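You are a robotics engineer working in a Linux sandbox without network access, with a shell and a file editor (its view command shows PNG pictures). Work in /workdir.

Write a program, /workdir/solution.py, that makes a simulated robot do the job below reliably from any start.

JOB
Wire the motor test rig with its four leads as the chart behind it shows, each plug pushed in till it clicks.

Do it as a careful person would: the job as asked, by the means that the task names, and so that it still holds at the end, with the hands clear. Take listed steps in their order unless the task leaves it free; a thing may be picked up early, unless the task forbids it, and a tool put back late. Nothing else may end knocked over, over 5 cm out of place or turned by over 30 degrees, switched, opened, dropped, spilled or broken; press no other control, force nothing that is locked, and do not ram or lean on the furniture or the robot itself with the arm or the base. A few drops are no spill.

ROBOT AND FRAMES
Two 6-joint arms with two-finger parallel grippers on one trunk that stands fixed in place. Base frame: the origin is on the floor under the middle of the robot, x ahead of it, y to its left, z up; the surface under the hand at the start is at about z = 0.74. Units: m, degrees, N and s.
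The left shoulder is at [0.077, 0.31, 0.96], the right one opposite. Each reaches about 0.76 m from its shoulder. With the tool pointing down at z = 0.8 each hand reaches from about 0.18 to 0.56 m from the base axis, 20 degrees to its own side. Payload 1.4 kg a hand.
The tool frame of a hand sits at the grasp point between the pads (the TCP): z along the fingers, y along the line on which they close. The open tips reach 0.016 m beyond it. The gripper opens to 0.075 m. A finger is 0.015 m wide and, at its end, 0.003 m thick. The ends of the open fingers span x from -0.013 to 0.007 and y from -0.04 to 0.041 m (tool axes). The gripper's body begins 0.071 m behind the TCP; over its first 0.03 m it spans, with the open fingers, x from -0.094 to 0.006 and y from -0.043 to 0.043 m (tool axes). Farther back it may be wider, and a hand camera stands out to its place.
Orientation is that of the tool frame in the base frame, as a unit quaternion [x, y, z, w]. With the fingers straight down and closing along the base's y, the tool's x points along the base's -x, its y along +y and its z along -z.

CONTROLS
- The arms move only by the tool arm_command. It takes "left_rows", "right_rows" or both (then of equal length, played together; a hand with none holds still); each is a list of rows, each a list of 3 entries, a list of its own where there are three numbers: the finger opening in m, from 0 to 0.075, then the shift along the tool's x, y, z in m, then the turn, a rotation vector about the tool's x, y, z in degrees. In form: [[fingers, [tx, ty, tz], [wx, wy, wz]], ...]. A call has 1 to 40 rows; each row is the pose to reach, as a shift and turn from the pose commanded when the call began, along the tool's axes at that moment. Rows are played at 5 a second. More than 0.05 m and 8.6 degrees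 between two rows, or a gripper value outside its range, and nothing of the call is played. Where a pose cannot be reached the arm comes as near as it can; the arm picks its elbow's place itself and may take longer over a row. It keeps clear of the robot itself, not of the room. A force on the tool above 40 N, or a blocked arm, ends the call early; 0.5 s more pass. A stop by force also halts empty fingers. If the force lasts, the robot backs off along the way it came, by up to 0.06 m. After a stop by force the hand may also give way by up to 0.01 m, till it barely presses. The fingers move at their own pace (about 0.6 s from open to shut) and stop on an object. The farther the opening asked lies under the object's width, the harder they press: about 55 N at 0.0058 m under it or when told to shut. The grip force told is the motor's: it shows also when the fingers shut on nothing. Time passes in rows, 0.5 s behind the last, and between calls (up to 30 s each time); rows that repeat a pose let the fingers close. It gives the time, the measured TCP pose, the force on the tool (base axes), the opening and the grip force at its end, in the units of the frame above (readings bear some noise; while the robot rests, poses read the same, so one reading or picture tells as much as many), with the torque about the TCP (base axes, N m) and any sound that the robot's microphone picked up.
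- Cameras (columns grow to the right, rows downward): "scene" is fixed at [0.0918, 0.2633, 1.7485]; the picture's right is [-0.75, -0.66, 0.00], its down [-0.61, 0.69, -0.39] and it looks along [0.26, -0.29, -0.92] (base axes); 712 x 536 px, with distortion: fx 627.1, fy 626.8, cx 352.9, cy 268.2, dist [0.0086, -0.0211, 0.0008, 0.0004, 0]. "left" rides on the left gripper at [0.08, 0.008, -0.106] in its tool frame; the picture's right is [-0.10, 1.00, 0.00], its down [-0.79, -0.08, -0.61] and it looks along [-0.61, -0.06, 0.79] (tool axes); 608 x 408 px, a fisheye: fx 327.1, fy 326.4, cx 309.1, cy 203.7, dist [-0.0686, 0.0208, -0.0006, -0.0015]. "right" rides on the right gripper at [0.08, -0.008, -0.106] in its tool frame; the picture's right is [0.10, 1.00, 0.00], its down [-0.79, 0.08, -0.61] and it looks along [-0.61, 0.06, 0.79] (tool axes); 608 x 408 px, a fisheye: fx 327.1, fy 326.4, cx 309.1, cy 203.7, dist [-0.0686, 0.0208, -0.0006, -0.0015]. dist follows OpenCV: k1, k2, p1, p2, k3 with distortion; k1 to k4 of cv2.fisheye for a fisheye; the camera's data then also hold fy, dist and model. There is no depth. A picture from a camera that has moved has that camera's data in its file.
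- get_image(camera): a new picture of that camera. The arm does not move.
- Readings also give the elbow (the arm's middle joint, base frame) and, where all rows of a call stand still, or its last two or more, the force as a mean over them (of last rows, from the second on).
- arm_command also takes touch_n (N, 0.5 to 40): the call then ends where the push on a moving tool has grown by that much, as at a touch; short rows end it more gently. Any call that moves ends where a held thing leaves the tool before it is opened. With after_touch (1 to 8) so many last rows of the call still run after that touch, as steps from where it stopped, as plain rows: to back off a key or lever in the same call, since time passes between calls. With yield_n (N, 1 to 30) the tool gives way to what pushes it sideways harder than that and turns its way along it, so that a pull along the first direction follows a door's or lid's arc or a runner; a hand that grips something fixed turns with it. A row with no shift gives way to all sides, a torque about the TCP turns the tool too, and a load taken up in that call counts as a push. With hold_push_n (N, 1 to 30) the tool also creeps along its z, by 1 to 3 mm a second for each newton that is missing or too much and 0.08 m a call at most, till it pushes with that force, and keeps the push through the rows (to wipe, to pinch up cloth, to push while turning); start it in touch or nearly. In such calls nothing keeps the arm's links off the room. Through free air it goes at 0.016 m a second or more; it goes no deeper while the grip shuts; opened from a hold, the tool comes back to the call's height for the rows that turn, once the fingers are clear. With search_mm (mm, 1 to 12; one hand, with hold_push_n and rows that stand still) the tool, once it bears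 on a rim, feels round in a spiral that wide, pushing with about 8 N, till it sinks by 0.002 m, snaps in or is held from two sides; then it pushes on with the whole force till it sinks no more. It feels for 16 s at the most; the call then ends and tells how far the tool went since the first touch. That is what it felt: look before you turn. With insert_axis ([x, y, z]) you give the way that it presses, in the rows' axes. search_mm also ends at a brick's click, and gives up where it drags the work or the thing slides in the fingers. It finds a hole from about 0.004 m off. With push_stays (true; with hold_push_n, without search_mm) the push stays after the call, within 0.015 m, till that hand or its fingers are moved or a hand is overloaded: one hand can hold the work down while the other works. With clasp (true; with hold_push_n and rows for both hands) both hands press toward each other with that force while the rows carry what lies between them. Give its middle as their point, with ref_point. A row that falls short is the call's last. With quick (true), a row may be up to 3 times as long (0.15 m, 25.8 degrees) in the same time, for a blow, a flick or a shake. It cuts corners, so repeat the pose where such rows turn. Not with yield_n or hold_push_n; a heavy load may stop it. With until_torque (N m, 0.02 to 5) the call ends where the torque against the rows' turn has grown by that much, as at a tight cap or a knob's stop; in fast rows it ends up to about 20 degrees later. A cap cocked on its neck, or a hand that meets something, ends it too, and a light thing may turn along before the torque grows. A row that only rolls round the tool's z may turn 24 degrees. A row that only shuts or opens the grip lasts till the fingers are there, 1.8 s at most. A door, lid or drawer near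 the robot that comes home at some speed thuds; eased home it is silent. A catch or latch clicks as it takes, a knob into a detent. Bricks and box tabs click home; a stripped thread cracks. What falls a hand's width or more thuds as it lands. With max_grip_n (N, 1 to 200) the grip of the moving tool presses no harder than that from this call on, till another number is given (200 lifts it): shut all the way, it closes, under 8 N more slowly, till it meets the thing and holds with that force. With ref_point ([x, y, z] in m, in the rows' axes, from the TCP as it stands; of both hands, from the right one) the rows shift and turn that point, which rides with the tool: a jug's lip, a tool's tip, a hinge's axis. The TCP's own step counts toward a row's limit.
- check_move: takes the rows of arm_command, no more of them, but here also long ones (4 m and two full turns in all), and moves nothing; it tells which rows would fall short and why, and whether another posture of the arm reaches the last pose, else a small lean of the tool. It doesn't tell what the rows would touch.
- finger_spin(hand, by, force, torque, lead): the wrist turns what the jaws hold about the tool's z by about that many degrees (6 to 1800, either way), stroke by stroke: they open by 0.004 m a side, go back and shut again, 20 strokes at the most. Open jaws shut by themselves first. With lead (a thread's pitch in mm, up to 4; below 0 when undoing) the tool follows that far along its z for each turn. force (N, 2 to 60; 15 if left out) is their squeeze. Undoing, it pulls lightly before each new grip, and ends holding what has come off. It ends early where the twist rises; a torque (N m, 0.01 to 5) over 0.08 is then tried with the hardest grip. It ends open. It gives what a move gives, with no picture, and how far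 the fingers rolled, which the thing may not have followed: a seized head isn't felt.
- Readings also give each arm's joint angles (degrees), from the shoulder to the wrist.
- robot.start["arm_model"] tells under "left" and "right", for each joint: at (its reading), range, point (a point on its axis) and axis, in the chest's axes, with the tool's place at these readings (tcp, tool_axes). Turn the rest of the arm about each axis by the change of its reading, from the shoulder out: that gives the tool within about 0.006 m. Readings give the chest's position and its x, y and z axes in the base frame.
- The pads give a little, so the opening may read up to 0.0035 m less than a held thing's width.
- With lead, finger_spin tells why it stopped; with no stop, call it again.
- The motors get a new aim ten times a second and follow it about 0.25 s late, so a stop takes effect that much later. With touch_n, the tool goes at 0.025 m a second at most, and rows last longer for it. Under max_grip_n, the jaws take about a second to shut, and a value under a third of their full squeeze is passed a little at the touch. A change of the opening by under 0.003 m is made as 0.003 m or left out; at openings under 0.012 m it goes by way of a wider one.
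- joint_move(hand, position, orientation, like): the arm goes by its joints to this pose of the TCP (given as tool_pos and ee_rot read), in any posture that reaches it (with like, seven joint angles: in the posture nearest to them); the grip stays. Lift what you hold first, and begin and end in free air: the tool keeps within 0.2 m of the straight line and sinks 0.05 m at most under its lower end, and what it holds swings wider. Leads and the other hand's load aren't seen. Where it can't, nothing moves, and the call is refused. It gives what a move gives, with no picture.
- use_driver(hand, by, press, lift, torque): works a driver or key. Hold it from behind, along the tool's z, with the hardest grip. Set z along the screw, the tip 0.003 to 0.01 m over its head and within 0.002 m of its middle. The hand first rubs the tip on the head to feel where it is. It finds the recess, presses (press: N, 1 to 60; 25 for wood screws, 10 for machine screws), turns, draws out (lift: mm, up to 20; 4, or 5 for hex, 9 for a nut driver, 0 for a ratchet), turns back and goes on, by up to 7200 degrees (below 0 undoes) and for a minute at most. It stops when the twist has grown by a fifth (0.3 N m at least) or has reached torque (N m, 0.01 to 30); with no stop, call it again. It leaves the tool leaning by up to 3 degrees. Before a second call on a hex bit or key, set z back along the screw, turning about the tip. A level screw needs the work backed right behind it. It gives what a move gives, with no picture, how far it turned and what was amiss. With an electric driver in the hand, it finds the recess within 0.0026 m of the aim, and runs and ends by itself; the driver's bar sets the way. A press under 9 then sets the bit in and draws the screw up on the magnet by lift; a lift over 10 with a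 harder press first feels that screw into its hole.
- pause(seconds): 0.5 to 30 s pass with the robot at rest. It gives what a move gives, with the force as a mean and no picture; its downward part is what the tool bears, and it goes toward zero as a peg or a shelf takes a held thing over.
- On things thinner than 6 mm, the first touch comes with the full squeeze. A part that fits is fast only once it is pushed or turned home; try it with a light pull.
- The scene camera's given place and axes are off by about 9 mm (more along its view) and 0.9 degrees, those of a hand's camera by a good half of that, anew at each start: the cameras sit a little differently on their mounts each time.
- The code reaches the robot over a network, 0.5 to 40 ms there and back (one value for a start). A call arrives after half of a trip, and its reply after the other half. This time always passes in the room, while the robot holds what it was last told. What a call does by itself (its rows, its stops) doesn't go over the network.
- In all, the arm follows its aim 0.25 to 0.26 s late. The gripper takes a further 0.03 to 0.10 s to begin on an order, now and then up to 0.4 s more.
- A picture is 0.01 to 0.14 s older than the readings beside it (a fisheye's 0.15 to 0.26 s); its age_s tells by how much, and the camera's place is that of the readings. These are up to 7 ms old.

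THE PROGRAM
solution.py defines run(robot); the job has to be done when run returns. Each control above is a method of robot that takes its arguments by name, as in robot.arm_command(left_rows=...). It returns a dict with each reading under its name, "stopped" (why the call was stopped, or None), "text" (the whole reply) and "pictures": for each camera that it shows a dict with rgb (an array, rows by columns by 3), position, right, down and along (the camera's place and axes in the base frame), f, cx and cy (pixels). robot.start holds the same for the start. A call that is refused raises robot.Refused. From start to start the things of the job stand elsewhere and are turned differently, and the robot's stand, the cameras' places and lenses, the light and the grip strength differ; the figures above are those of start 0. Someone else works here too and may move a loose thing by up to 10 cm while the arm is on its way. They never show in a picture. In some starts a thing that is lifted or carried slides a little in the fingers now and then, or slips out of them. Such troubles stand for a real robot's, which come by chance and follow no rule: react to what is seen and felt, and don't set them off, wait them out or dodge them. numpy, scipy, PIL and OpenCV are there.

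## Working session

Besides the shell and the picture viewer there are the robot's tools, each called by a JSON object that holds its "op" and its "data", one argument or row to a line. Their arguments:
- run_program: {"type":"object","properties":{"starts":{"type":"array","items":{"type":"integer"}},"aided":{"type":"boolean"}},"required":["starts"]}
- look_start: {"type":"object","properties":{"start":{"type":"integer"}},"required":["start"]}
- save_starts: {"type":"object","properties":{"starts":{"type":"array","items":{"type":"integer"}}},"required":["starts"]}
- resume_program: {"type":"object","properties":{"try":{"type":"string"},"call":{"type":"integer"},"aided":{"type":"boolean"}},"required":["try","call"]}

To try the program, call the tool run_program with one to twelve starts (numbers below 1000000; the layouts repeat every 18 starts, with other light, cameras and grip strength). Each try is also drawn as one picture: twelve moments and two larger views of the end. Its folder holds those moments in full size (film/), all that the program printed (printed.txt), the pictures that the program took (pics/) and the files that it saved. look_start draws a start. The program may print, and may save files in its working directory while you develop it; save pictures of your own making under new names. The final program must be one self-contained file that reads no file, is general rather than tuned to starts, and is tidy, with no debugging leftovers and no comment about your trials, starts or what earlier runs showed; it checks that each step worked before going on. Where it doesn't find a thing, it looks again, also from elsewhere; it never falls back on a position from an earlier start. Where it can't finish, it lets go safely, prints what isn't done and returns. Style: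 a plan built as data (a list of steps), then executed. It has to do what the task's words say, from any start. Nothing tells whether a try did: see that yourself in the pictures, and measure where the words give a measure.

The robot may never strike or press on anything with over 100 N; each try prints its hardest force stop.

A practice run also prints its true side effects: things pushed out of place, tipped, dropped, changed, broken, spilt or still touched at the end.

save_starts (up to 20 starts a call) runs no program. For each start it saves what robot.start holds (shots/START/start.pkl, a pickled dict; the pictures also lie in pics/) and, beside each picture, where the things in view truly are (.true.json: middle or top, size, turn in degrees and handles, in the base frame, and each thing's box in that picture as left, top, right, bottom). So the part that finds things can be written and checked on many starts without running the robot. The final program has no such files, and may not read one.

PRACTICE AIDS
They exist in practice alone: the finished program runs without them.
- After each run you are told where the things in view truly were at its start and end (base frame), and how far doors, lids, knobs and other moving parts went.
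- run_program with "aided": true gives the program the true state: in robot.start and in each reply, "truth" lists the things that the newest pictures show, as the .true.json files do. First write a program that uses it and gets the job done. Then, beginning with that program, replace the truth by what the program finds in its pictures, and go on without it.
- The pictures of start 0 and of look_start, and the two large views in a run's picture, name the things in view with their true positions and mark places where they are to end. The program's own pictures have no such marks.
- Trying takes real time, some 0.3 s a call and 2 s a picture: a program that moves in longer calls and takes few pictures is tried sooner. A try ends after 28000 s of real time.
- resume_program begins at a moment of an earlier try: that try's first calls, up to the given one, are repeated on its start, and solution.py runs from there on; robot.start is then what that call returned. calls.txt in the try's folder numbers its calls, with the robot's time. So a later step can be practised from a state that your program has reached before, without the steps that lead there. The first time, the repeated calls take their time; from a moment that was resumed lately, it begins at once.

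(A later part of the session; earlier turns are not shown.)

```bash
cd /workdir/dev; wc -l p[0-9]*.py; cat p0_head.py p5_zconsts.py p6_arm.py p7_table.py
```

```text
  183 p0_head.py
   40 p1_rigdata.py
  130 p2_rig.py
  144 p3_solids.py
  206 p4_plugs.py
   45 p5_kin.py
   10 p5_zconsts.py
  257 p6_arm.py
  129 p7_table.py
  180 p8_grasps.py
  356 p9_job.py
 1680 total
from dataclasses import dataclass, replace
from functools import lru_cache
from itertools import product

import cv2
import numpy as np
from scipy.linalg import block_diag
from scipy.optimize import linear_sum_assignment
from scipy.sparse import csr_matrix
from scipy.sparse.csgraph import dijkstra
from scipy.spatial import ConvexHull
from scipy.spatial.transform import Rotation


# ---------------------------------------------------------------- poses

def pose(rotation=None, position=(0, 0, 0)):
    out = np.eye(4)
    if rotation is not None:
        out[:3, :3] = rotation
    out[:3, 3] = position
    return out


def turn(axes, degrees):
    return Rotation.from_euler(axes, degrees, degrees=True).as_matrix()


def shifted(a, x=0.0, y=0.0, z=0.0):
    return pose(a[:3, :3], a[:3, 3] + (x, y, z))


def hand_pose(position, pitch, heading=0.0):
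    """The tool with its fingers down, leaning forward by `pitch` and then turned left by `heading`."""
    return pose(turn("yz", (180 - pitch, heading)), position)


def heading_of(a):
    return np.degrees(np.arctan2(a[1, 0], a[0, 0]))


def inverse(a):
    return pose(a[:3, :3].T, -a[:3, :3].T @ a[:3, 3])


def apply(a, points):
    return np.asarray(points, float) @ a[:3, :3].T + a[:3, 3]


def rotation_of(vector):
    return cv2.Rodrigues(np.asarray(vector, float))[0]


def nudged(a, step):
    """The pose turned about its own origin by step[:3] and shifted by step[3:], in outer axes."""
    return pose(rotation_of(step[:3]) @ a[:3, :3], a[:3, 3] + step[3:])


def difference(a, b):
    """The step that nudges b into a."""
    return np.r_[Rotation.from_matrix(a[:3, :3] @ b[:3, :3].T).as_rotvec(), a[:3, 3] - b[:3, 3]]


def distance(a, b):
    return np.linalg.norm(a[:3, 3] - b[:3, 3])


def spread(degrees, metres):
    """The covariance of a step that is in doubt by so much."""
    return np.diag(np.r_[np.radians(degrees) * np.ones(3), metres * np.ones(3)] ** 2)


def unit(vectors):
    return vectors / (np.linalg.norm(vectors, axis=-1, keepdims=True) + 1e-12)


# ---------------------------------------------------------------- fitting

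def fit(misfit, start, cover, tolerance, rounds=6):
    """Robust Gauss-Newton. `misfit` gives rows of errors; the unknowns lie round zero with covariance `cover`."""
    basis = np.linalg.cholesky(cover)
    values = np.linalg.solve(basis, start)
    for _ in range(rounds):
        errors = misfit(basis @ values)
        weight = 1 / np.sqrt(1 + (errors ** 2).sum(-1, keepdims=True) / tolerance ** 2)
        slopes = np.array([((misfit(basis @ values + 1e-3 * probe) - errors) * weight).ravel() / 1e-3
                           for probe in basis.T])
        normal = slopes @ slopes.T + np.eye(len(values))
        values -= np.linalg.solve(normal, slopes @ (errors * weight).ravel() + values)
    return basis @ values, basis @ np.linalg.inv(normal) @ basis.T


def search(costs, cover, pull, tries=1500, rounds=70):
    """Differential evolution round zero for the step of least cost; `pull` is the cost of one standard deviation."""
    rng, basis = np.random.default_rng(0), np.linalg.cholesky(cover)

    def total(steps):
        return costs(steps @ basis.T) + pull * (steps ** 2).sum(1)

    steps = 1.2 * rng.normal(size=(tries, len(cover)))
    cost = total(steps)
    best = np.argsort(cost)[:60]
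    steps, cost = steps[best], cost[best]
    for _ in range(rounds):
        a, b = rng.integers(len(steps), size=(2, len(steps)))
        leaders = steps[np.argsort(cost)[rng.integers(10, size=len(steps))]]
        trials = steps + 0.5 * (leaders - steps) + 0.7 * (steps[a] - steps[b])
        trial_cost = total(trials)
        better = trial_cost < cost
        steps[better], cost[better] = trials[better], trial_cost[better]
    return basis @ steps[cost.argmin()], cost.min()


# ---------------------------------------------------------------- pictures

class View:
    """One picture. `pose` is the camera's place in the rig frame, once that is known."""

    def __init__(self, picture):
        self.rgb = np.ascontiguousarray(picture["rgb"]).astype(np.float32)
        self.grey = self.rgb.mean(axis=2)
        self.height, self.width = self.grey.shape
        self.fisheye = picture.get("model") == "fisheye"
        self.focal = np.array([picture["f"], picture.get("fy", picture["f"])])
        self.centre = np.array([picture["cx"], picture["cy"]])
        self.dist = np.array(picture["dist"], float)
        self.reported = pose(np.array([picture["right"], picture["down"], picture["along"]], float).T,
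                             picture["position"])
        self.pose, self.marks = None, []
        self.free = np.ones(self.grey.shape, bool)
        if self.fisheye:
            v, u = np.mgrid[:self.height, :self.width]
            self.free = np.hypot(u - self.centre[0], v - self.centre[1]) < 1.0 * self.focal[0]

    def pixels(self, local):
        """Pixels of points given in the camera's own axes."""
        k, flat = self.dist, local[..., :2]
        if self.fisheye:
            radius = np.hypot(flat[..., 0], flat[..., 1]) + 1e-12
            angle = np.minimum(np.arctan2(radius, local[..., 2]), 1.5)
            a2 = angle * angle
            scale = angle * (1 + a2 * (k[0] + a2 * (k[1] + a2 * (k[2] + a2 * k[3])))) / radius
        else:
            depth = np.maximum(local[..., 2], 1e-3)
            r2 = np.minimum((flat ** 2).sum(-1) / depth ** 2, 1.0)
            scale = (1 + r2 * (k[0] + r2 * k[1])) / depth
        return flat * scale[..., None] * self.focal + self.centre

    def project(self, points, camera=None):
        camera = self.pose if camera is None else camera
        return self.pixels((np.asarray(points, float) - camera[:3, 3]) @ camera[:3, :3])

    def rays(self, pixels):
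        """Unit directions of pixels in the camera's own axes."""
        matrix = np.array([[self.focal[0], 0, self.centre[0]], [0, self.focal[1], self.centre[1]], [0, 0, 1]])
        undistort = cv2.fisheye.undistortPoints if self.fisheye else cv2.undistortPoints
        flat = undistort(np.asarray(pixels, float).reshape(-1, 1, 2), matrix, self.dist).reshape(-1, 2)
        rays = np.c_[flat, np.ones(len(flat))]
        return rays / np.linalg.norm(rays, axis=1, keepdims=True)

    def on_level(self, pixels, level):
        """Where the pixels' rays meet the level plane at this height."""
        rays = self.rays(pixels) @ self.pose[:3, :3].T
        return self.pose[:3, 3] + rays * ((level - self.pose[2, 3]) / np.minimum(rays[:, 2], -1e-3))[:, None]

    def shows(self, pixels):
        """Which pixels lie in the picture and are not covered by the hand."""
        u, v = np.rint(pixels[..., 0]).astype(int), np.rint(pixels[..., 1]).astype(int)
        inside = (u >= 1) & (u < self.width - 1) & (v >= 1) & (v < self.height - 1)
        return inside & self.free[np.clip(v, 0, self.height - 1), np.clip(u, 0, self.width - 1)]


def sample(image, pixels):
    """The image's values at a two-dimensional array of pixels."""
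    return cv2.remap(image, pixels.astype(np.float32), None, cv2.INTER_LINEAR, borderMode=cv2.BORDER_REPLICATE)


def tones(rgb):
    """Red over green, blue over green and brightness, as logarithms: light and colour cast only shift them."""
    log = np.log(np.asarray(rgb, np.float32) + 12)
    return np.stack([log[..., 0] - log[..., 1], log[..., 2] - log[..., 1], log.mean(axis=-1)], axis=-1)


# Where the rig is first looked for, and how far off joints (degrees), rig and camera mount (radians, metres) may be.
BENCH = np.array([0.50, -0.02, 0.74])
DOUBTS = np.r_[1.5, 1.5, 1.5, 2.0, 2.0, 2.0, np.radians([0.3, 0.3, 1.5]), 0.03, 0.05, 0.004,
               np.radians([0.35, 0.35, 0.35]), 0.005, 0.005, 0.005]
STIFFNESS = np.radians([80, 80, 80, 10, 10, 10])  # N m a degree
EASY_POSTURE = np.array([-20.0, 35, 100, 30, 90, 0])
# How near to its ends a joint may go at all, and how near before that is awkward.
JOINT_STOPS, JOINT_MARGINS = np.array([2, 2, 12, 1.5, 2, 1.5]), np.array([4, 4, 16, 3, 4, 3])


class Friction:
    """How far each joint rests from its command: at `centre - band` after turning forward, `centre + band` after back."""

    def __init__(self):
        self.values = np.c_[np.zeros(6), [0.35, 1.4, 1.1, 0.8, 0.7, 0.85]]
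        self.cover = np.array([np.diag([doubt, doubt]) ** 2 for doubt in (0.1, 0.4, 0.3, 0.2, 0.15, 0.15)])

    def lead(self, ways):
        """How far the command has to run ahead of joints that turn these ways."""
        return ways * self.values[:, 1] - self.values[:, 0]

    def learn(self, travel, ways, lead, sliding):
        drift = np.minimum(0.04 * np.sqrt(travel) + 0.03, 0.3) * np.array([0.3, 1, 1, 0.5, 0.4, 0.4])
        self.cover += drift[:, None, None] ** 2 * np.diag([0.3, 1.0])
        surprise = lead - self.lead(ways)
        for j in np.flatnonzero(sliding | (ways * surprise > 0)):
            slopes = np.array([-1.0, ways[j]])
            gain = self.cover[j] @ slopes / (slopes @ self.cover[j] @ slopes + 0.02 ** 2)
            self.values[j] += gain * surprise[j]
            self.cover[j] -= np.outer(gain, slopes @ self.cover[j])
        self.values[:, 1] = np.clip(self.values[:, 1], 0.1, 3.0)

    def forget_centre(self):
        self.values[:, 0] = 0
        self.cover[:, 0, 0] += 1.0


class Setback(Exception):
    """Something didn't go as planned; the step is begun again from a new look."""


class Arm:
    """One arm with its camera. Poses are true ones in the rig frame, as far as the pictures have taught them.

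    `errors` holds what is being learnt: the joints' offsets, the rig's place, the camera's place on the hand, and
    the place of the plug that the hand is about to take.
    """

    def __init__(self, robot, side):
        self.robot, self.side, self.outward = robot, side, 1 if side == "left" else -1
        start = robot.start
        self.chain = Chain(start["arm_model"][side], pose(np.array(start["chest axes"]).T, start["chest position"]))
        self.heard = ""
        self.read(start)
        self.command, self.grip, self.seen_at = self.angles, min(self.opening, 0.075), self.angles
        self.friction = Friction()
        view = View(start["pictures"][side])
        self.nominal_mount = inverse(self.chain.forward(self.angles)[0]) @ view.reported
        self.errors, self.cover = np.zeros(24), block_diag(np.diag(DOUBTS ** 2), LYING_DOUBT)
        self.watched, self.knows_rig = np.eye(4), False
        self.find_fingers(view)

    def read(self, reply):
        tool = pose(Rotation.from_quat(reply[self.side + "_ee_rot"]).as_matrix(), reply[self.side + "_tool_pos"])
        self.angles = self.chain.solve(tool, np.array(reply[self.side + "_joint angles"])[self.chain.moving])[0]
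        self.opening = reply[self.side + "_opening"]
        self.heard += str(reply.get("heard") or "")

    # ---- where things are

    def rig(self, errors):
        return nudged(pose(None, BENCH), errors[6:12])

    def tool_for(self, errors):
        return inverse(self.rig(errors)) @ self.chain.forward(self.angles + errors[:6])[0]

    def mount_for(self, errors):
        return nudged(self.nominal_mount, errors[12:18])

    def camera_for(self, errors):
        return self.tool_for(errors) @ self.mount_for(errors)

    def plug_for(self, errors):
        return nudged(self.watched, errors[18:])

    @property
    def tool(self):
        return self.tool_for(self.errors)

    @property
    def mount(self):
        return self.mount_for(self.errors)

    def angles_for(self, goal, near):
        return self.chain.solve(self.rig(self.errors) @ goal, near + self.errors[:6], JOINT_STOPS)[0] - self.errors[:6]

    def strain(self, goal):
        """How awkward a pose is for this arm: 0 with room to spare in every joint, 1 or more where it is out of reach."""
        angles, reached = self.chain.solve(self.rig(self.errors) @ goal, EASY_POSTURE * [self.outward, 1, 1, 1, 1, 1])
        room = np.minimum(angles - self.chain.limits[:, 0], self.chain.limits[:, 1] - angles)
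        return float(np.exp(1 - room / JOINT_MARGINS).max()) if reached else np.inf

    # ---- looking

    def learn(self, predict, measure):
        """Correct the errors by a pose that `measure(guess, covariance)` finds; it gives None where it finds none."""
        guess = predict(self.errors)
        slopes = np.array([difference(predict(self.errors + probe), guess) / 1e-4 for probe in 1e-4 * np.eye(24)]).T
        before = slopes @ self.cover @ slopes.T
        found = measure(guess, before)
        if found is None:
            return False
        gain = self.cover @ slopes.T @ np.linalg.inv(before)
        self.errors = self.errors + gain @ difference(found[0], guess)
        for _ in range(2):
            self.errors += gain @ difference(found[0], predict(self.errors))
        self.cover = self.cover - gain @ (before - found[1]) @ gain.T
        return True

    def find_fingers(self, view):
        def measure(guess, cover):
            mount, rest, share = find_mount(view, guess, cover, self.opening)
            return (mount, rest) if share > 0.45 else None
        return self.learn(self.mount_for, measure)

    def find_rig(self, view):
        def measure(guess, cover):
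            if np.trace(cover[3:, 3:]) < 0.015 ** 2:
                camera, rest, view.marks = fine_camera(view, guess, cover, guess)
            if len(view.marks) < 5:
                camera, rest, view.marks = fine_camera(view, guess, cover, rough_camera(view, guess, cover))
            return (camera, rest) if len(view.marks) >= 3 else None
        return self.learn(self.camera_for, measure)

    def watch(self, place, doubt):
        self.watched, self.errors[18:] = place, 0
        self.cover = block_diag(self.cover[:18, :18], doubt)

    def find_plug(self, view, kind):
        """Find the watched plug again. Seen from several heights it is placed in space, and it steadies the hand."""
        def measure(guess, cover):
            rough = rough_plug(view, np.eye(4), kind, guess, cover + spread(3, 0.002))
            place, rest, share = fine_plug(view, np.eye(4), kind, guess, cover, rough)
            note("_fit", share=share)
            return (place, rest) if share > 0.3 else None
        self.cover[18:, 18:] += spread(0.7, 0.0003)
        return self.learn(lambda errors: inverse(self.camera_for(errors)) @ self.plug_for(errors), measure)

    def look(self, fingers=False):
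        """Take a picture and work out where it was taken from."""
        reply = self.robot.get_image(camera=self.side)
        self.heard += str(reply.get("heard") or "")
        view = View(reply["pictures"][self.side])
        self.cover[:6, :6] += np.diag(0.04 ** 2 + 0.06 ** 2 * np.minimum(np.abs(self.angles - self.seen_at), 30))
        self.seen_at = self.angles
        if fingers:
            self.find_fingers(view)
        view.free &= ~hand_mask(view, self.mount, self.opening)
        self.find_rig(view)
        view.pose = self.camera_for(self.errors)
        return view

    def forget_rig(self):
        self.errors[:12] = 0
        self.cover = block_diag(np.diag(DOUBTS[:12] ** 2), self.cover[12:, 12:])

    # ---- moving

    def rows_between(self, last, command):
        """Joint commands that lead from one to the other in steps short enough for a row."""
        step = difference(self.chain.forward(command)[0], self.chain.forward(last)[0])
        if np.linalg.norm(step[3:]) < 0.048 and np.degrees(np.linalg.norm(step[:3])) < 8.3:
            return [command]
        middle = (last + command) / 2
        return self.rows_between(last, middle) + self.rows_between(middle, command)

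    def send(self, commands):
        """Play joint commands as rows. Tells whether they ran to their end."""
        steps = [step for pair in zip([self.command] + commands, commands) for step in self.rows_between(*pair)]
        for first in range(0, len(steps), 40):
            origin = inverse(self.chain.forward(self.command)[0])
            shifts = [origin @ self.chain.forward(step)[0] for step in steps[first:first + 40]]
            rows = [[self.grip, shift[:3, 3].tolist(), Rotation.from_matrix(shift[:3, :3]).as_rotvec(degrees=True).tolist()]
                    for shift in shifts]
            try:
                reply = self.robot.arm_command(**{self.side + "_rows": rows})
            except self.robot.Refused as refusal:
                raise Setback(f"a move was refused: {refusal}") from refusal
            self.read(reply)
            if reply["stopped"]:
                self.command = self.angles
                self.friction.forget_centre()
                return False
            self.command = steps[first:first + 40][-1]
        return True

    def play(self, track, rest=3, daring=1.0, free=True):
        """Take the joints along this track, with the command leading them as their friction asks."""
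        start = self.angles
        lead, ways, turned_at, commands = self.command - start, np.zeros(6), start, []
        for before, after in zip([start] + track, track):
            new_ways = np.where(np.abs(after - before) > 0.02, np.sign(after - before), ways)
            turned_at, ways = np.where(new_ways != ways, before, turned_at), new_ways
            wanted = self.friction.lead(ways)
            lead = np.where(ways != 0, wanted - (1 - daring) * np.clip(wanted - lead, -2, 2) / 2, lead)
            commands.append(after + lead)
        if not self.send(commands + commands[-1:] * rest):
            raise Setback(f"the {self.side} arm was stopped")
        if free:
            self.friction.learn(np.abs(self.angles - start), ways, self.command - self.angles,
                                ways * (self.angles - turned_at) > 0.1)

    def follow(self, goals, pace=0.03, **manner):
        """Move straight through these poses at `pace` metres a row."""
        track, here = [self.angles], self.tool
        for goal in goals:
            step = difference(goal, here)
            count = int(max(np.linalg.norm(step[3:]) / pace, np.degrees(np.linalg.norm(step[:3])) / 6)) + 1
            for part in np.arange(1, count + 1) / count:
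                track.append(self.angles_for(nudged(here, part * step), track[-1]))
            here = goal
        self.play(track[1:], **manner)

    def travel(self, goal, level, pace=0.03):
        """Rise to this level, cross over and come down to the goal."""
        up, over = (shifted(place, z=max(0, level - place[2, 3])) for place in (self.tool, goal))
        self.follow([up, up, over, over, goal], pace)
        if distance(self.tool, goal) > 0.03:
            raise Setback(f"the {self.side} hand didn't get where it was sent")

    def settle(self, goal, within):
        """Top up a move through free air till the hand rests at the goal or gets no nearer."""
        gap = np.inf
        while within < distance(self.tool, goal) < 0.8 * gap:
            gap = distance(self.tool, goal)
            self.follow([goal], rest=2, daring=0.85)

    def dab(self, goal, free=False):
        """Draw back and creep forward to the goal, every joint arriving from one side so that it comes to rest exactly."""
        end = self.angles_for(goal, self.angles)
        begin = self.angles_for(shifted(goal, x=-0.012), end)
        run_up = np.where(end >= begin, 1, -1) * np.maximum(0, 0.5 - np.abs(end - begin) / 2)
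        clear = self.angles_for(shifted(self.tool, x=-0.006), self.angles)
        creep = [begin + (end - begin) * part - run_up * max(0, 1 - 2 * part) for part in np.linspace(0, 1, 9)]
        self.play([clear, clear, creep[0]] + creep, rest=1, free=free)
        note("_dab", side=self.side, begin=begin, end=end, got=self.angles, command=self.command, friction=self.friction.values.copy(), free=free)

    def pressing(self, goal, point, force):
        """The command under which the soft joints rest at the goal while `point` (tool axes) exerts this force."""
        angles = self.angles_for(goal, self.angles)
        ways = np.clip((self.angles_for(shifted(goal, x=0.002 * np.sign(force[0])), angles) - angles) / 0.05, -1, 1)
        tool, slopes = self.chain.forward(angles + self.errors[:6])
        push = self.rig(self.errors)[:3, :3] @ force
        torques = np.degrees(slopes).T @ np.r_[np.cross(tool[:3, :3] @ point, push), push]
        return angles + self.friction.lead(ways) + torques / STIFFNESS

    def push(self, goal, point, force):
        """Exert this force for a moment, and ease off again."""
        force = np.array(force, float)
        light, firm = self.pressing(goal, point, force / abs(force[0])), self.pressing(goal, point, force)
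        self.send(list(np.linspace(light, firm, int(abs(force[0]) / 5) + 2)) + [firm, firm, light, light])

    def fingers(self, opening):
        self.grip = opening
        self.send([self.command] * 4)


# ---------------------------------------------------------------- the table

CELL = 0.002
CORNER = np.array([-0.34, -0.34])
GRID = CORNER + CELL * np.stack(np.mgrid[:170, :340], axis=-1)

# What the hand keeps clear of, as ranges of x, y and z: the rig, its base, and whatever stands to the right of it.
FIXTURES = [((0.0, 0.2), (right, left), (0, top)) for left, right, top, _, _ in MODULES] + [
    ((-0.006, 0.2), (-0.262, 0.262), (0, 0.012)), ((0.025, 0.2), (-0.262, 0.262), (0, 0.13)),
    ((-0.24, 0.1), (-0.6, -0.308), (0, 0.02)), ((-0.24, 0.1), (-0.6, -0.318), (0, 0.062))]


def socket_pose(socket):
    return pose(None, (0, SOCKETS[socket], SOCKET_HEIGHT))


def cells(points):
    index = np.clip(np.rint((points[..., :2] - CORNER) / CELL).astype(int), 0, np.array(GRID.shape[:2]) - 1)
    return index[..., 0], index[..., 1]


def clearances(blocked):
    """For each cell, how far away the nearest blocked one is."""
    return CELL * np.minimum(cv2.distanceTransform((~blocked).astype(np.uint8), cv2.DIST_L2, 5), 50)


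@dataclass(eq=False)
class Plug:
    """One end of a lead. It is `fresh` if it has been seen since the last thing was moved."""
    kind: Kind
    lead: str
    pose: np.ndarray = None
    doubt: np.ndarray = None
    fresh: bool = False

    def update(self, place, doubt):
        """Note where the plug has been seen. Half hidden it may seem turned end for end; it hasn't if it lies where it did."""
        middle = (-self.kind.body[0] / 2, 0, 0)
        if self.pose is None or self.pose[:3, 0] @ place[:3, 0] > -0.9 or np.linalg.norm(
                apply(place, middle) - apply(self.pose, middle)) > 0.015:
            self.pose, self.doubt = place, doubt
        self.fresh = True

    def footprint(self):
        local = apply(inverse(self.pose), np.dstack([GRID, np.zeros(GRID.shape[:2])]))
        nose = (local[..., 0] > 0) & (local[..., 0] < self.kind.nose[0]) & (np.abs(local[..., 1]) < self.kind.nose[1] / 2)
        return nose | (np.abs(local[..., 0] + self.kind.body[0] / 2) < self.kind.body[0] / 2) & (
            np.abs(local[..., 1]) < self.kind.body[1] / 2)


class Table:
    """What is known of the loose plugs, the cords and the sockets that have been filled."""

    def __init__(self, leads):
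        self.plugs = [Plug(kind, lead) for lead, kind in leads.items() for _ in range(2)]
        self.seated = {}  # the plug in each socket
        self.cords = {kind: np.zeros(GRID.shape[:2], bool) for kind in KINDS}

    def seat(self, plug, socket):
        self.plugs = [other for other in self.plugs if other is not plug]
        self.seated[socket], plug.pose = plug, socket_pose(socket)

    def unseat(self, socket):
        self.plugs.append(self.seated.pop(socket))

    def other_end(self, plug):
        return next(other for other in [*self.plugs, *self.seated.values()] if other.lead == plug.lead and other is not plug)

    def disturbed(self):
        for plug in self.plugs:
            plug.fresh = False

    def take_in(self, view):
        """Bring plugs and cords up to date from a picture taken from above."""
        floor = view.on_level(np.mgrid[:view.width, :view.height].T, 0.005).reshape(view.height, view.width, 3)
        region = (view.free & (floor[..., 0] < -0.008) & (floor[..., 0] > -0.33) & (np.abs(floor[..., 1]) < 0.31)
                  & (np.abs(floor[..., 1] - view.pose[1, 3]) < 0.25))
        for plug in self.seated.values():
            region &= ~silhouette(view, plug_parts(plug.kind), plug.pose, 3)
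        inner = cv2.erode(region.astype(np.uint8), np.ones((7, 7))) > 0
        bodies = np.zeros(region.shape, bool)
        for kind in KINDS:
            known = [plug for plug in self.plugs if plug.kind is kind]
            found = [hit[1:] for hit in find_plugs(view, kind, region)] if known else []
            self.match(known, [hit for hit in found if shows_whole(view, inner, kind, hit[0])],
                       lambda place: shows_whole(view, inner, kind, place))
            for place, _ in found:
                bodies |= silhouette(view, plug_parts(kind)[0 if kind.round else 2:], place, 2)
        pixels = view.project(np.dstack([GRID, np.full(GRID.shape[:2], 0.003)]))
        seen = view.shows(pixels) & (sample(region.astype(np.float32), pixels) > 0.9)
        for kind in KINDS:
            self.cords[kind][seen] = sample(cord_likeness(view, kind) * ~bodies, pixels)[seen] > 0.4

    @staticmethod
    def match(known, found, in_sight):
        """Give each pose that was found to the plug that it most likely belongs to."""
        def cost(plug, place):
            if plug.pose is None:
                return 0.02 ** 2
            gap = distance(plug.pose, place)
            return gap ** 2 + (0 if gap < 0.02 or in_sight(plug.pose) else 0.1 ** 2)

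        costs = np.array([[cost(plug, place) for place, _ in found] for plug in known]).reshape(len(known), len(found))
        for row, column in zip(*linear_sum_assignment(costs + 1e-6 * np.arange(len(found)))):
            known[row].update(*found[column])

    def pair_up(self, kind):
        """Sort the four plugs of two leads of one colour into pairs by following their cords; the left pair first."""
        plugs = [plug for plug in self.plugs if plug.kind is kind]
        if len(plugs) < 4:
            return
        toll = np.where(self.cords[kind], 0.01, 1.0)
        index = np.arange(toll.size).reshape(toll.shape)
        a, b = np.r_[index[1:].ravel(), index[:, 1:].ravel()], np.r_[index[:-1].ravel(), index[:, :-1].ravel()]
        tails = [index[cells(apply(plug.pose, (-0.04, 0, 0)))] for plug in plugs]
        graph = csr_matrix((np.minimum(toll.flat[a], toll.flat[b]), (a, b)), shape=(toll.size, toll.size))
        gaps = dijkstra(graph, directed=False, indices=tails)[:, tails]
        pairs = min((((0, 1), (2, 3)), ((0, 2), (1, 3)), ((0, 3), (1, 2))), key=lambda two: gaps[two[0]] + gaps[two[1]])
        pairs = sorted(pairs, key=lambda pair: -sum(plugs[i].pose[1, 3] for i in pair))
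        for lead, (a, b) in zip([plug.lead for plug in plugs[::2]], pairs):
            plugs[a].lead = plugs[b].lead = lead


def shows_whole(view, region, kind, place):
    """Whether both ends of a plug's body lie in this region of the picture."""
    pixels = view.project(apply(place, [[(0, 0, 0), (-kind.body[0], 0, 0)]]))
    return bool((view.shows(pixels) & (sample(region.astype(np.float32), pixels) > 0.5)).all())
```

```bash
cd /workdir/dev; cat p8_grasps.py
```

```text
# ---------------------------------------------------------------- choosing how to take a plug

@dataclass(frozen=True)
class Hold:
    """A way to take a lying plug: the hand's lean, its place along the plug, and whether it faces the cord."""
    pitch: float
    along: float
    price: float
    backward: bool = False

    @property
    def on_body(self):
        return self.along > -0.03

    def width(self, kind):
        return kind.body[1] if self.on_body else 0.008

    def tool(self, kind, place, aside=0.0):
        """The tool at a plug in this place: upright, and with its fingertips no lower than the plug's underside."""
        lean, dip = np.radians(self.pitch), np.clip(np.degrees(-place[2, 0]), -5, 10)
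        middle = apply(place, (self.along, 0, 0))
        middle[2] = max(middle[2] - kind.body[2] / 2, -0.0008)
        height = 0.0014 + FINGER[0][0] * np.cos(lean) + FINGER_BACK * np.sin(lean)
        return (pose(turn("yz", (dip, heading_of(place))), middle)
                @ hand_pose((0, aside, height), self.pitch, 180 * self.backward))


PLUGGING_HOLDS = [Hold(38, -0.0238, 0.0), Hold(44, -0.0245, 0.05), Hold(32, -0.0228, 0.08)]
CARRYING_HOLDS = [Hold(25, -0.020, 0.0), Hold(0, -0.015, 0.02), Hold(0, -0.013, 0.06, True),
                  Hold(25, -0.044, 0.15), Hold(0, -0.043, 0.15), Hold(0, -0.038, 0.2, True)]
# How much wider than the plug the fingers open, and how far off its middle they come down.
STRADDLES = [(0.020, 0), (0.013, 0), (0.008, 0), (0.014, 0.0035), (0.014, -0.0035)]
NEARLY_SHUT = 0.004
CAMERA_HOUSING = ((0.062, 0.108), (-0.026, 0.026), (-0.135, -0.092))
# Where a springy cord lets a plug lie still beside the lead's other end: how far aside, how far behind, turned how far away.
RESTING = [(0.14, 0.075, 43), (0.155, 0.087, 50), (0.17, 0.098, 56), (0.185, 0.11, 62), (0.2, 0.12, 68)]
DETOUR, CROSSING, RETRY, HOPELESS = 0.9, 0.5, 0.4, 3.5


@dataclass
class Grasp:
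    plug: Plug
    arm: Arm
    hold: Hold
    aside: float
    opening: float
    cost: float
    entry: float = None  # how far aside the fingers come down shut, to brush cords away; None if they come down open
    target: np.ndarray = None  # where the plug is to be laid down; None if it goes straight into its socket

    def tool(self, place):
        return self.hold.tool(self.plug.kind, place, self.aside)


@lru_cache(None)
def hand_points(opening):
    """Points along the edges of the fingers, their rail and the camera, in tool axes."""
    ends = np.concatenate([part.ends for part in gripper(opening) + [block(*CAMERA_HOUSING)]])
    return np.concatenate([np.linspace(a, b, 7) for a, b in ends])


def risk(clearance):
    return np.exp(-clearance / 0.002)


class Surroundings:
    """How much room there is round one plug: to the other plugs, to the cords and to all that stands higher."""

    def __init__(self, table, plug):
        self.kind = plug.kind
        others = [other.footprint() for other in table.plugs if other is not plug and other.pose is not None]
        self.plugs = clearances(np.any(others + [np.zeros(GRID.shape[:2], bool)], axis=0))
        self.cords = clearances(np.any(list(table.cords.values()), axis=0))
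        strange = np.any([cords for kind, cords in table.cords.items() if kind is not plug.kind], axis=0)
        local = apply(inverse(plug.pose), np.dstack([GRID, np.zeros(GRID.shape[:2])]))
        self.strangers = clearances(strange | table.cords[plug.kind] & (np.abs(local[..., 1]) > 0.009))
        self.boxes = np.array(FIXTURES + [
            ((-0.055, 0), other.pose[1, 3] + np.array([-0.5, 0.5]) * other.kind.body[1], (0, SOCKET_HEIGHT + 0.006))
            for other in table.seated.values() if other is not plug])

    def headroom(self, points):
        return np.maximum(self.boxes[..., 0] - points[:, None], points[:, None] - self.boxes[..., 1]).max(-1).min()

    def grasp_risk(self, place, hold, extra, aside):
        """The risk of fingers that come down like this hitting something, or of a cord getting between them."""
        tool = hold.tool(self.kind, place, aside)
        points = apply(tool, hand_points(round(hold.width(self.kind) + extra, 4)))
        low = points[points[:, 2] < tool[2, 3] - 0.005]
        local = apply(inverse(place), low)
        inside = 0.006 if hold.on_body else 0.009
        swept = [apply(place, local * (1, part, 1))[np.abs(local[:, 1] * part) > inside] for part in (1, 0.75, 0.5)]
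        cords = self.cords[cells(np.concatenate(swept))].min(initial=1.0)
        return (risk(extra / 2 - abs(aside)) + risk(self.plugs[cells(low)].min()) + 0.4 * risk(cords)
                + 2 * risk(self.headroom(points) - 0.001))

    def best_straddle(self, place, hold):
        cost, extra, aside = min((self.grasp_risk(place, hold, *straddle), *straddle) for straddle in STRADDLES)
        return cost + hold.price, hold.width(self.kind) + extra, aside

    def best_entry(self, grasp):
        """Where shut fingers can come down between the cords that pass over or beside the plug; None if there are none."""
        place = grasp.plug.pose

        def room(aside):
            line = apply(place, [(grasp.hold.along + along, aside, 0) for along in np.arange(-0.016, 0.007, 0.002)])
            return self.strangers[cells(line)].min()

        def cost(aside):
            points = apply(grasp.hold.tool(self.kind, shifted(place, z=0.013), aside), hand_points(NEARLY_SHUT))
            return 10 * abs(aside) + np.exp(-room(aside) / 0.005) + 2 * risk(self.headroom(points))

        if room(grasp.aside) > grasp.opening / 2 + 0.005:
            return None
        return min(np.arange(-0.024, 0.025, 0.003), key=cost)

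    def crowding(self, place):
        patch = np.array([(x, y, 0) for x in np.arange(-0.036, 0.013, 0.004) for y in np.arange(-0.02, 0.021, 0.004)])
        index = cells(apply(place, patch))
        return risk(self.plugs[index].min()) + risk(self.cords[index]).mean() ** 0.5


def plugging_grasps(arms, around, plug, place, socket):
    """The ways to take a plug that lies at `place` such that the same arm can put it into the socket."""
    for hold in PLUGGING_HOLDS:
        cost, opening, aside = around.best_straddle(place, hold)
        for arm in arms:
            strains = [arm.strain(hold.tool(plug.kind, where)) for where in (place, socket_pose(socket))]
            if max(strains) < 1:
                yield Grasp(plug, arm, hold, aside, opening, cost + sum(strains))


def resting_places(plug, other_end):
    """Poses on the table in which a plug stays when it is let go, and what speaks against each."""
    level = pose(turn("z", heading_of(other_end.pose)), other_end.pose[:3, 3] * (1, 1, 0))
    natural = np.sign(apply(inverse(level), plug.pose[:3, 3])[1])
    for (aside, behind, away), side, slack in product(RESTING, (1, -1), (0, -0.015, 0.015)):
        place = level @ pose(turn("z", side * away), (slack - behind, side * aside, plug.kind.body[2] / 2))
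        if -0.26 < place[0, 3] < -0.05 and abs(place[1, 3]) < 0.26:
            yield place, CROSSING * (side != natural) + 5 * abs(slack)


def carrying_grasps(arms, around, plug, other_end, socket):
    """The ways to take a plug and lay it where it can be taken for its socket."""
    spots = []
    for place, cost in resting_places(plug, other_end):
        onward = min((grasp.cost for grasp in plugging_grasps(arms, around, plug, place, socket)), default=np.inf)
        spots.append((cost + onward + around.crowding(place) + distance(place, plug.pose), place))
    spots.sort(key=lambda spot: spot[0])
    for hold, arm in product(CARRYING_HOLDS, arms):
        strain = arm.strain(hold.tool(plug.kind, plug.pose))
        if strain < 1:
            cost, opening, aside = around.best_straddle(plug.pose, hold)
            for onward, place in spots:
                if arm.strain(hold.tool(plug.kind, place)) < 0.5:
                    yield Grasp(plug, arm, hold, aside, opening, DETOUR + cost + strain + 0.5 * onward, target=place)
                    break


def choose_grasp(arms, table, plugs, socket, failed):
    """The best way to bring one of these plugs to the socket, or at least nearer to it.

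    Of two loose ends the one nearer to the socket leads the way, so that the other trails without the cord looping.
    """
    def price(grasp):
        other_end = table.other_end(grasp.plug)
        behind = other_end in table.plugs and (
            abs(grasp.plug.pose[1, 3] - SOCKETS[socket]) > abs(other_end.pose[1, 3] - SOCKETS[socket]) + 0.02)
        return grasp.cost + CROSSING * behind + RETRY * sum(
            (plug is grasp.plug) * (1 + (hold == grasp.hold)) / 2 for plug, hold in failed
            if (hold in PLUGGING_HOLDS) == (grasp.target is None))

    rooms = {plug: Surroundings(table, plug) for plug in plugs}
    grasps = [grasp for plug in plugs for grasp in plugging_grasps(arms, rooms[plug], plug, plug.pose, socket)]
    if min(map(price, grasps), default=np.inf) > DETOUR:
        grasps += [grasp for plug in plugs
                   for grasp in carrying_grasps(arms, rooms[plug], plug, table.other_end(plug), socket)]
    grasp = min((grasp for grasp in grasps if grasp.cost < HOPELESS), key=price, default=None)
    return grasp and replace(grasp, entry=rooms[grasp.plug].best_entry(grasp))
```

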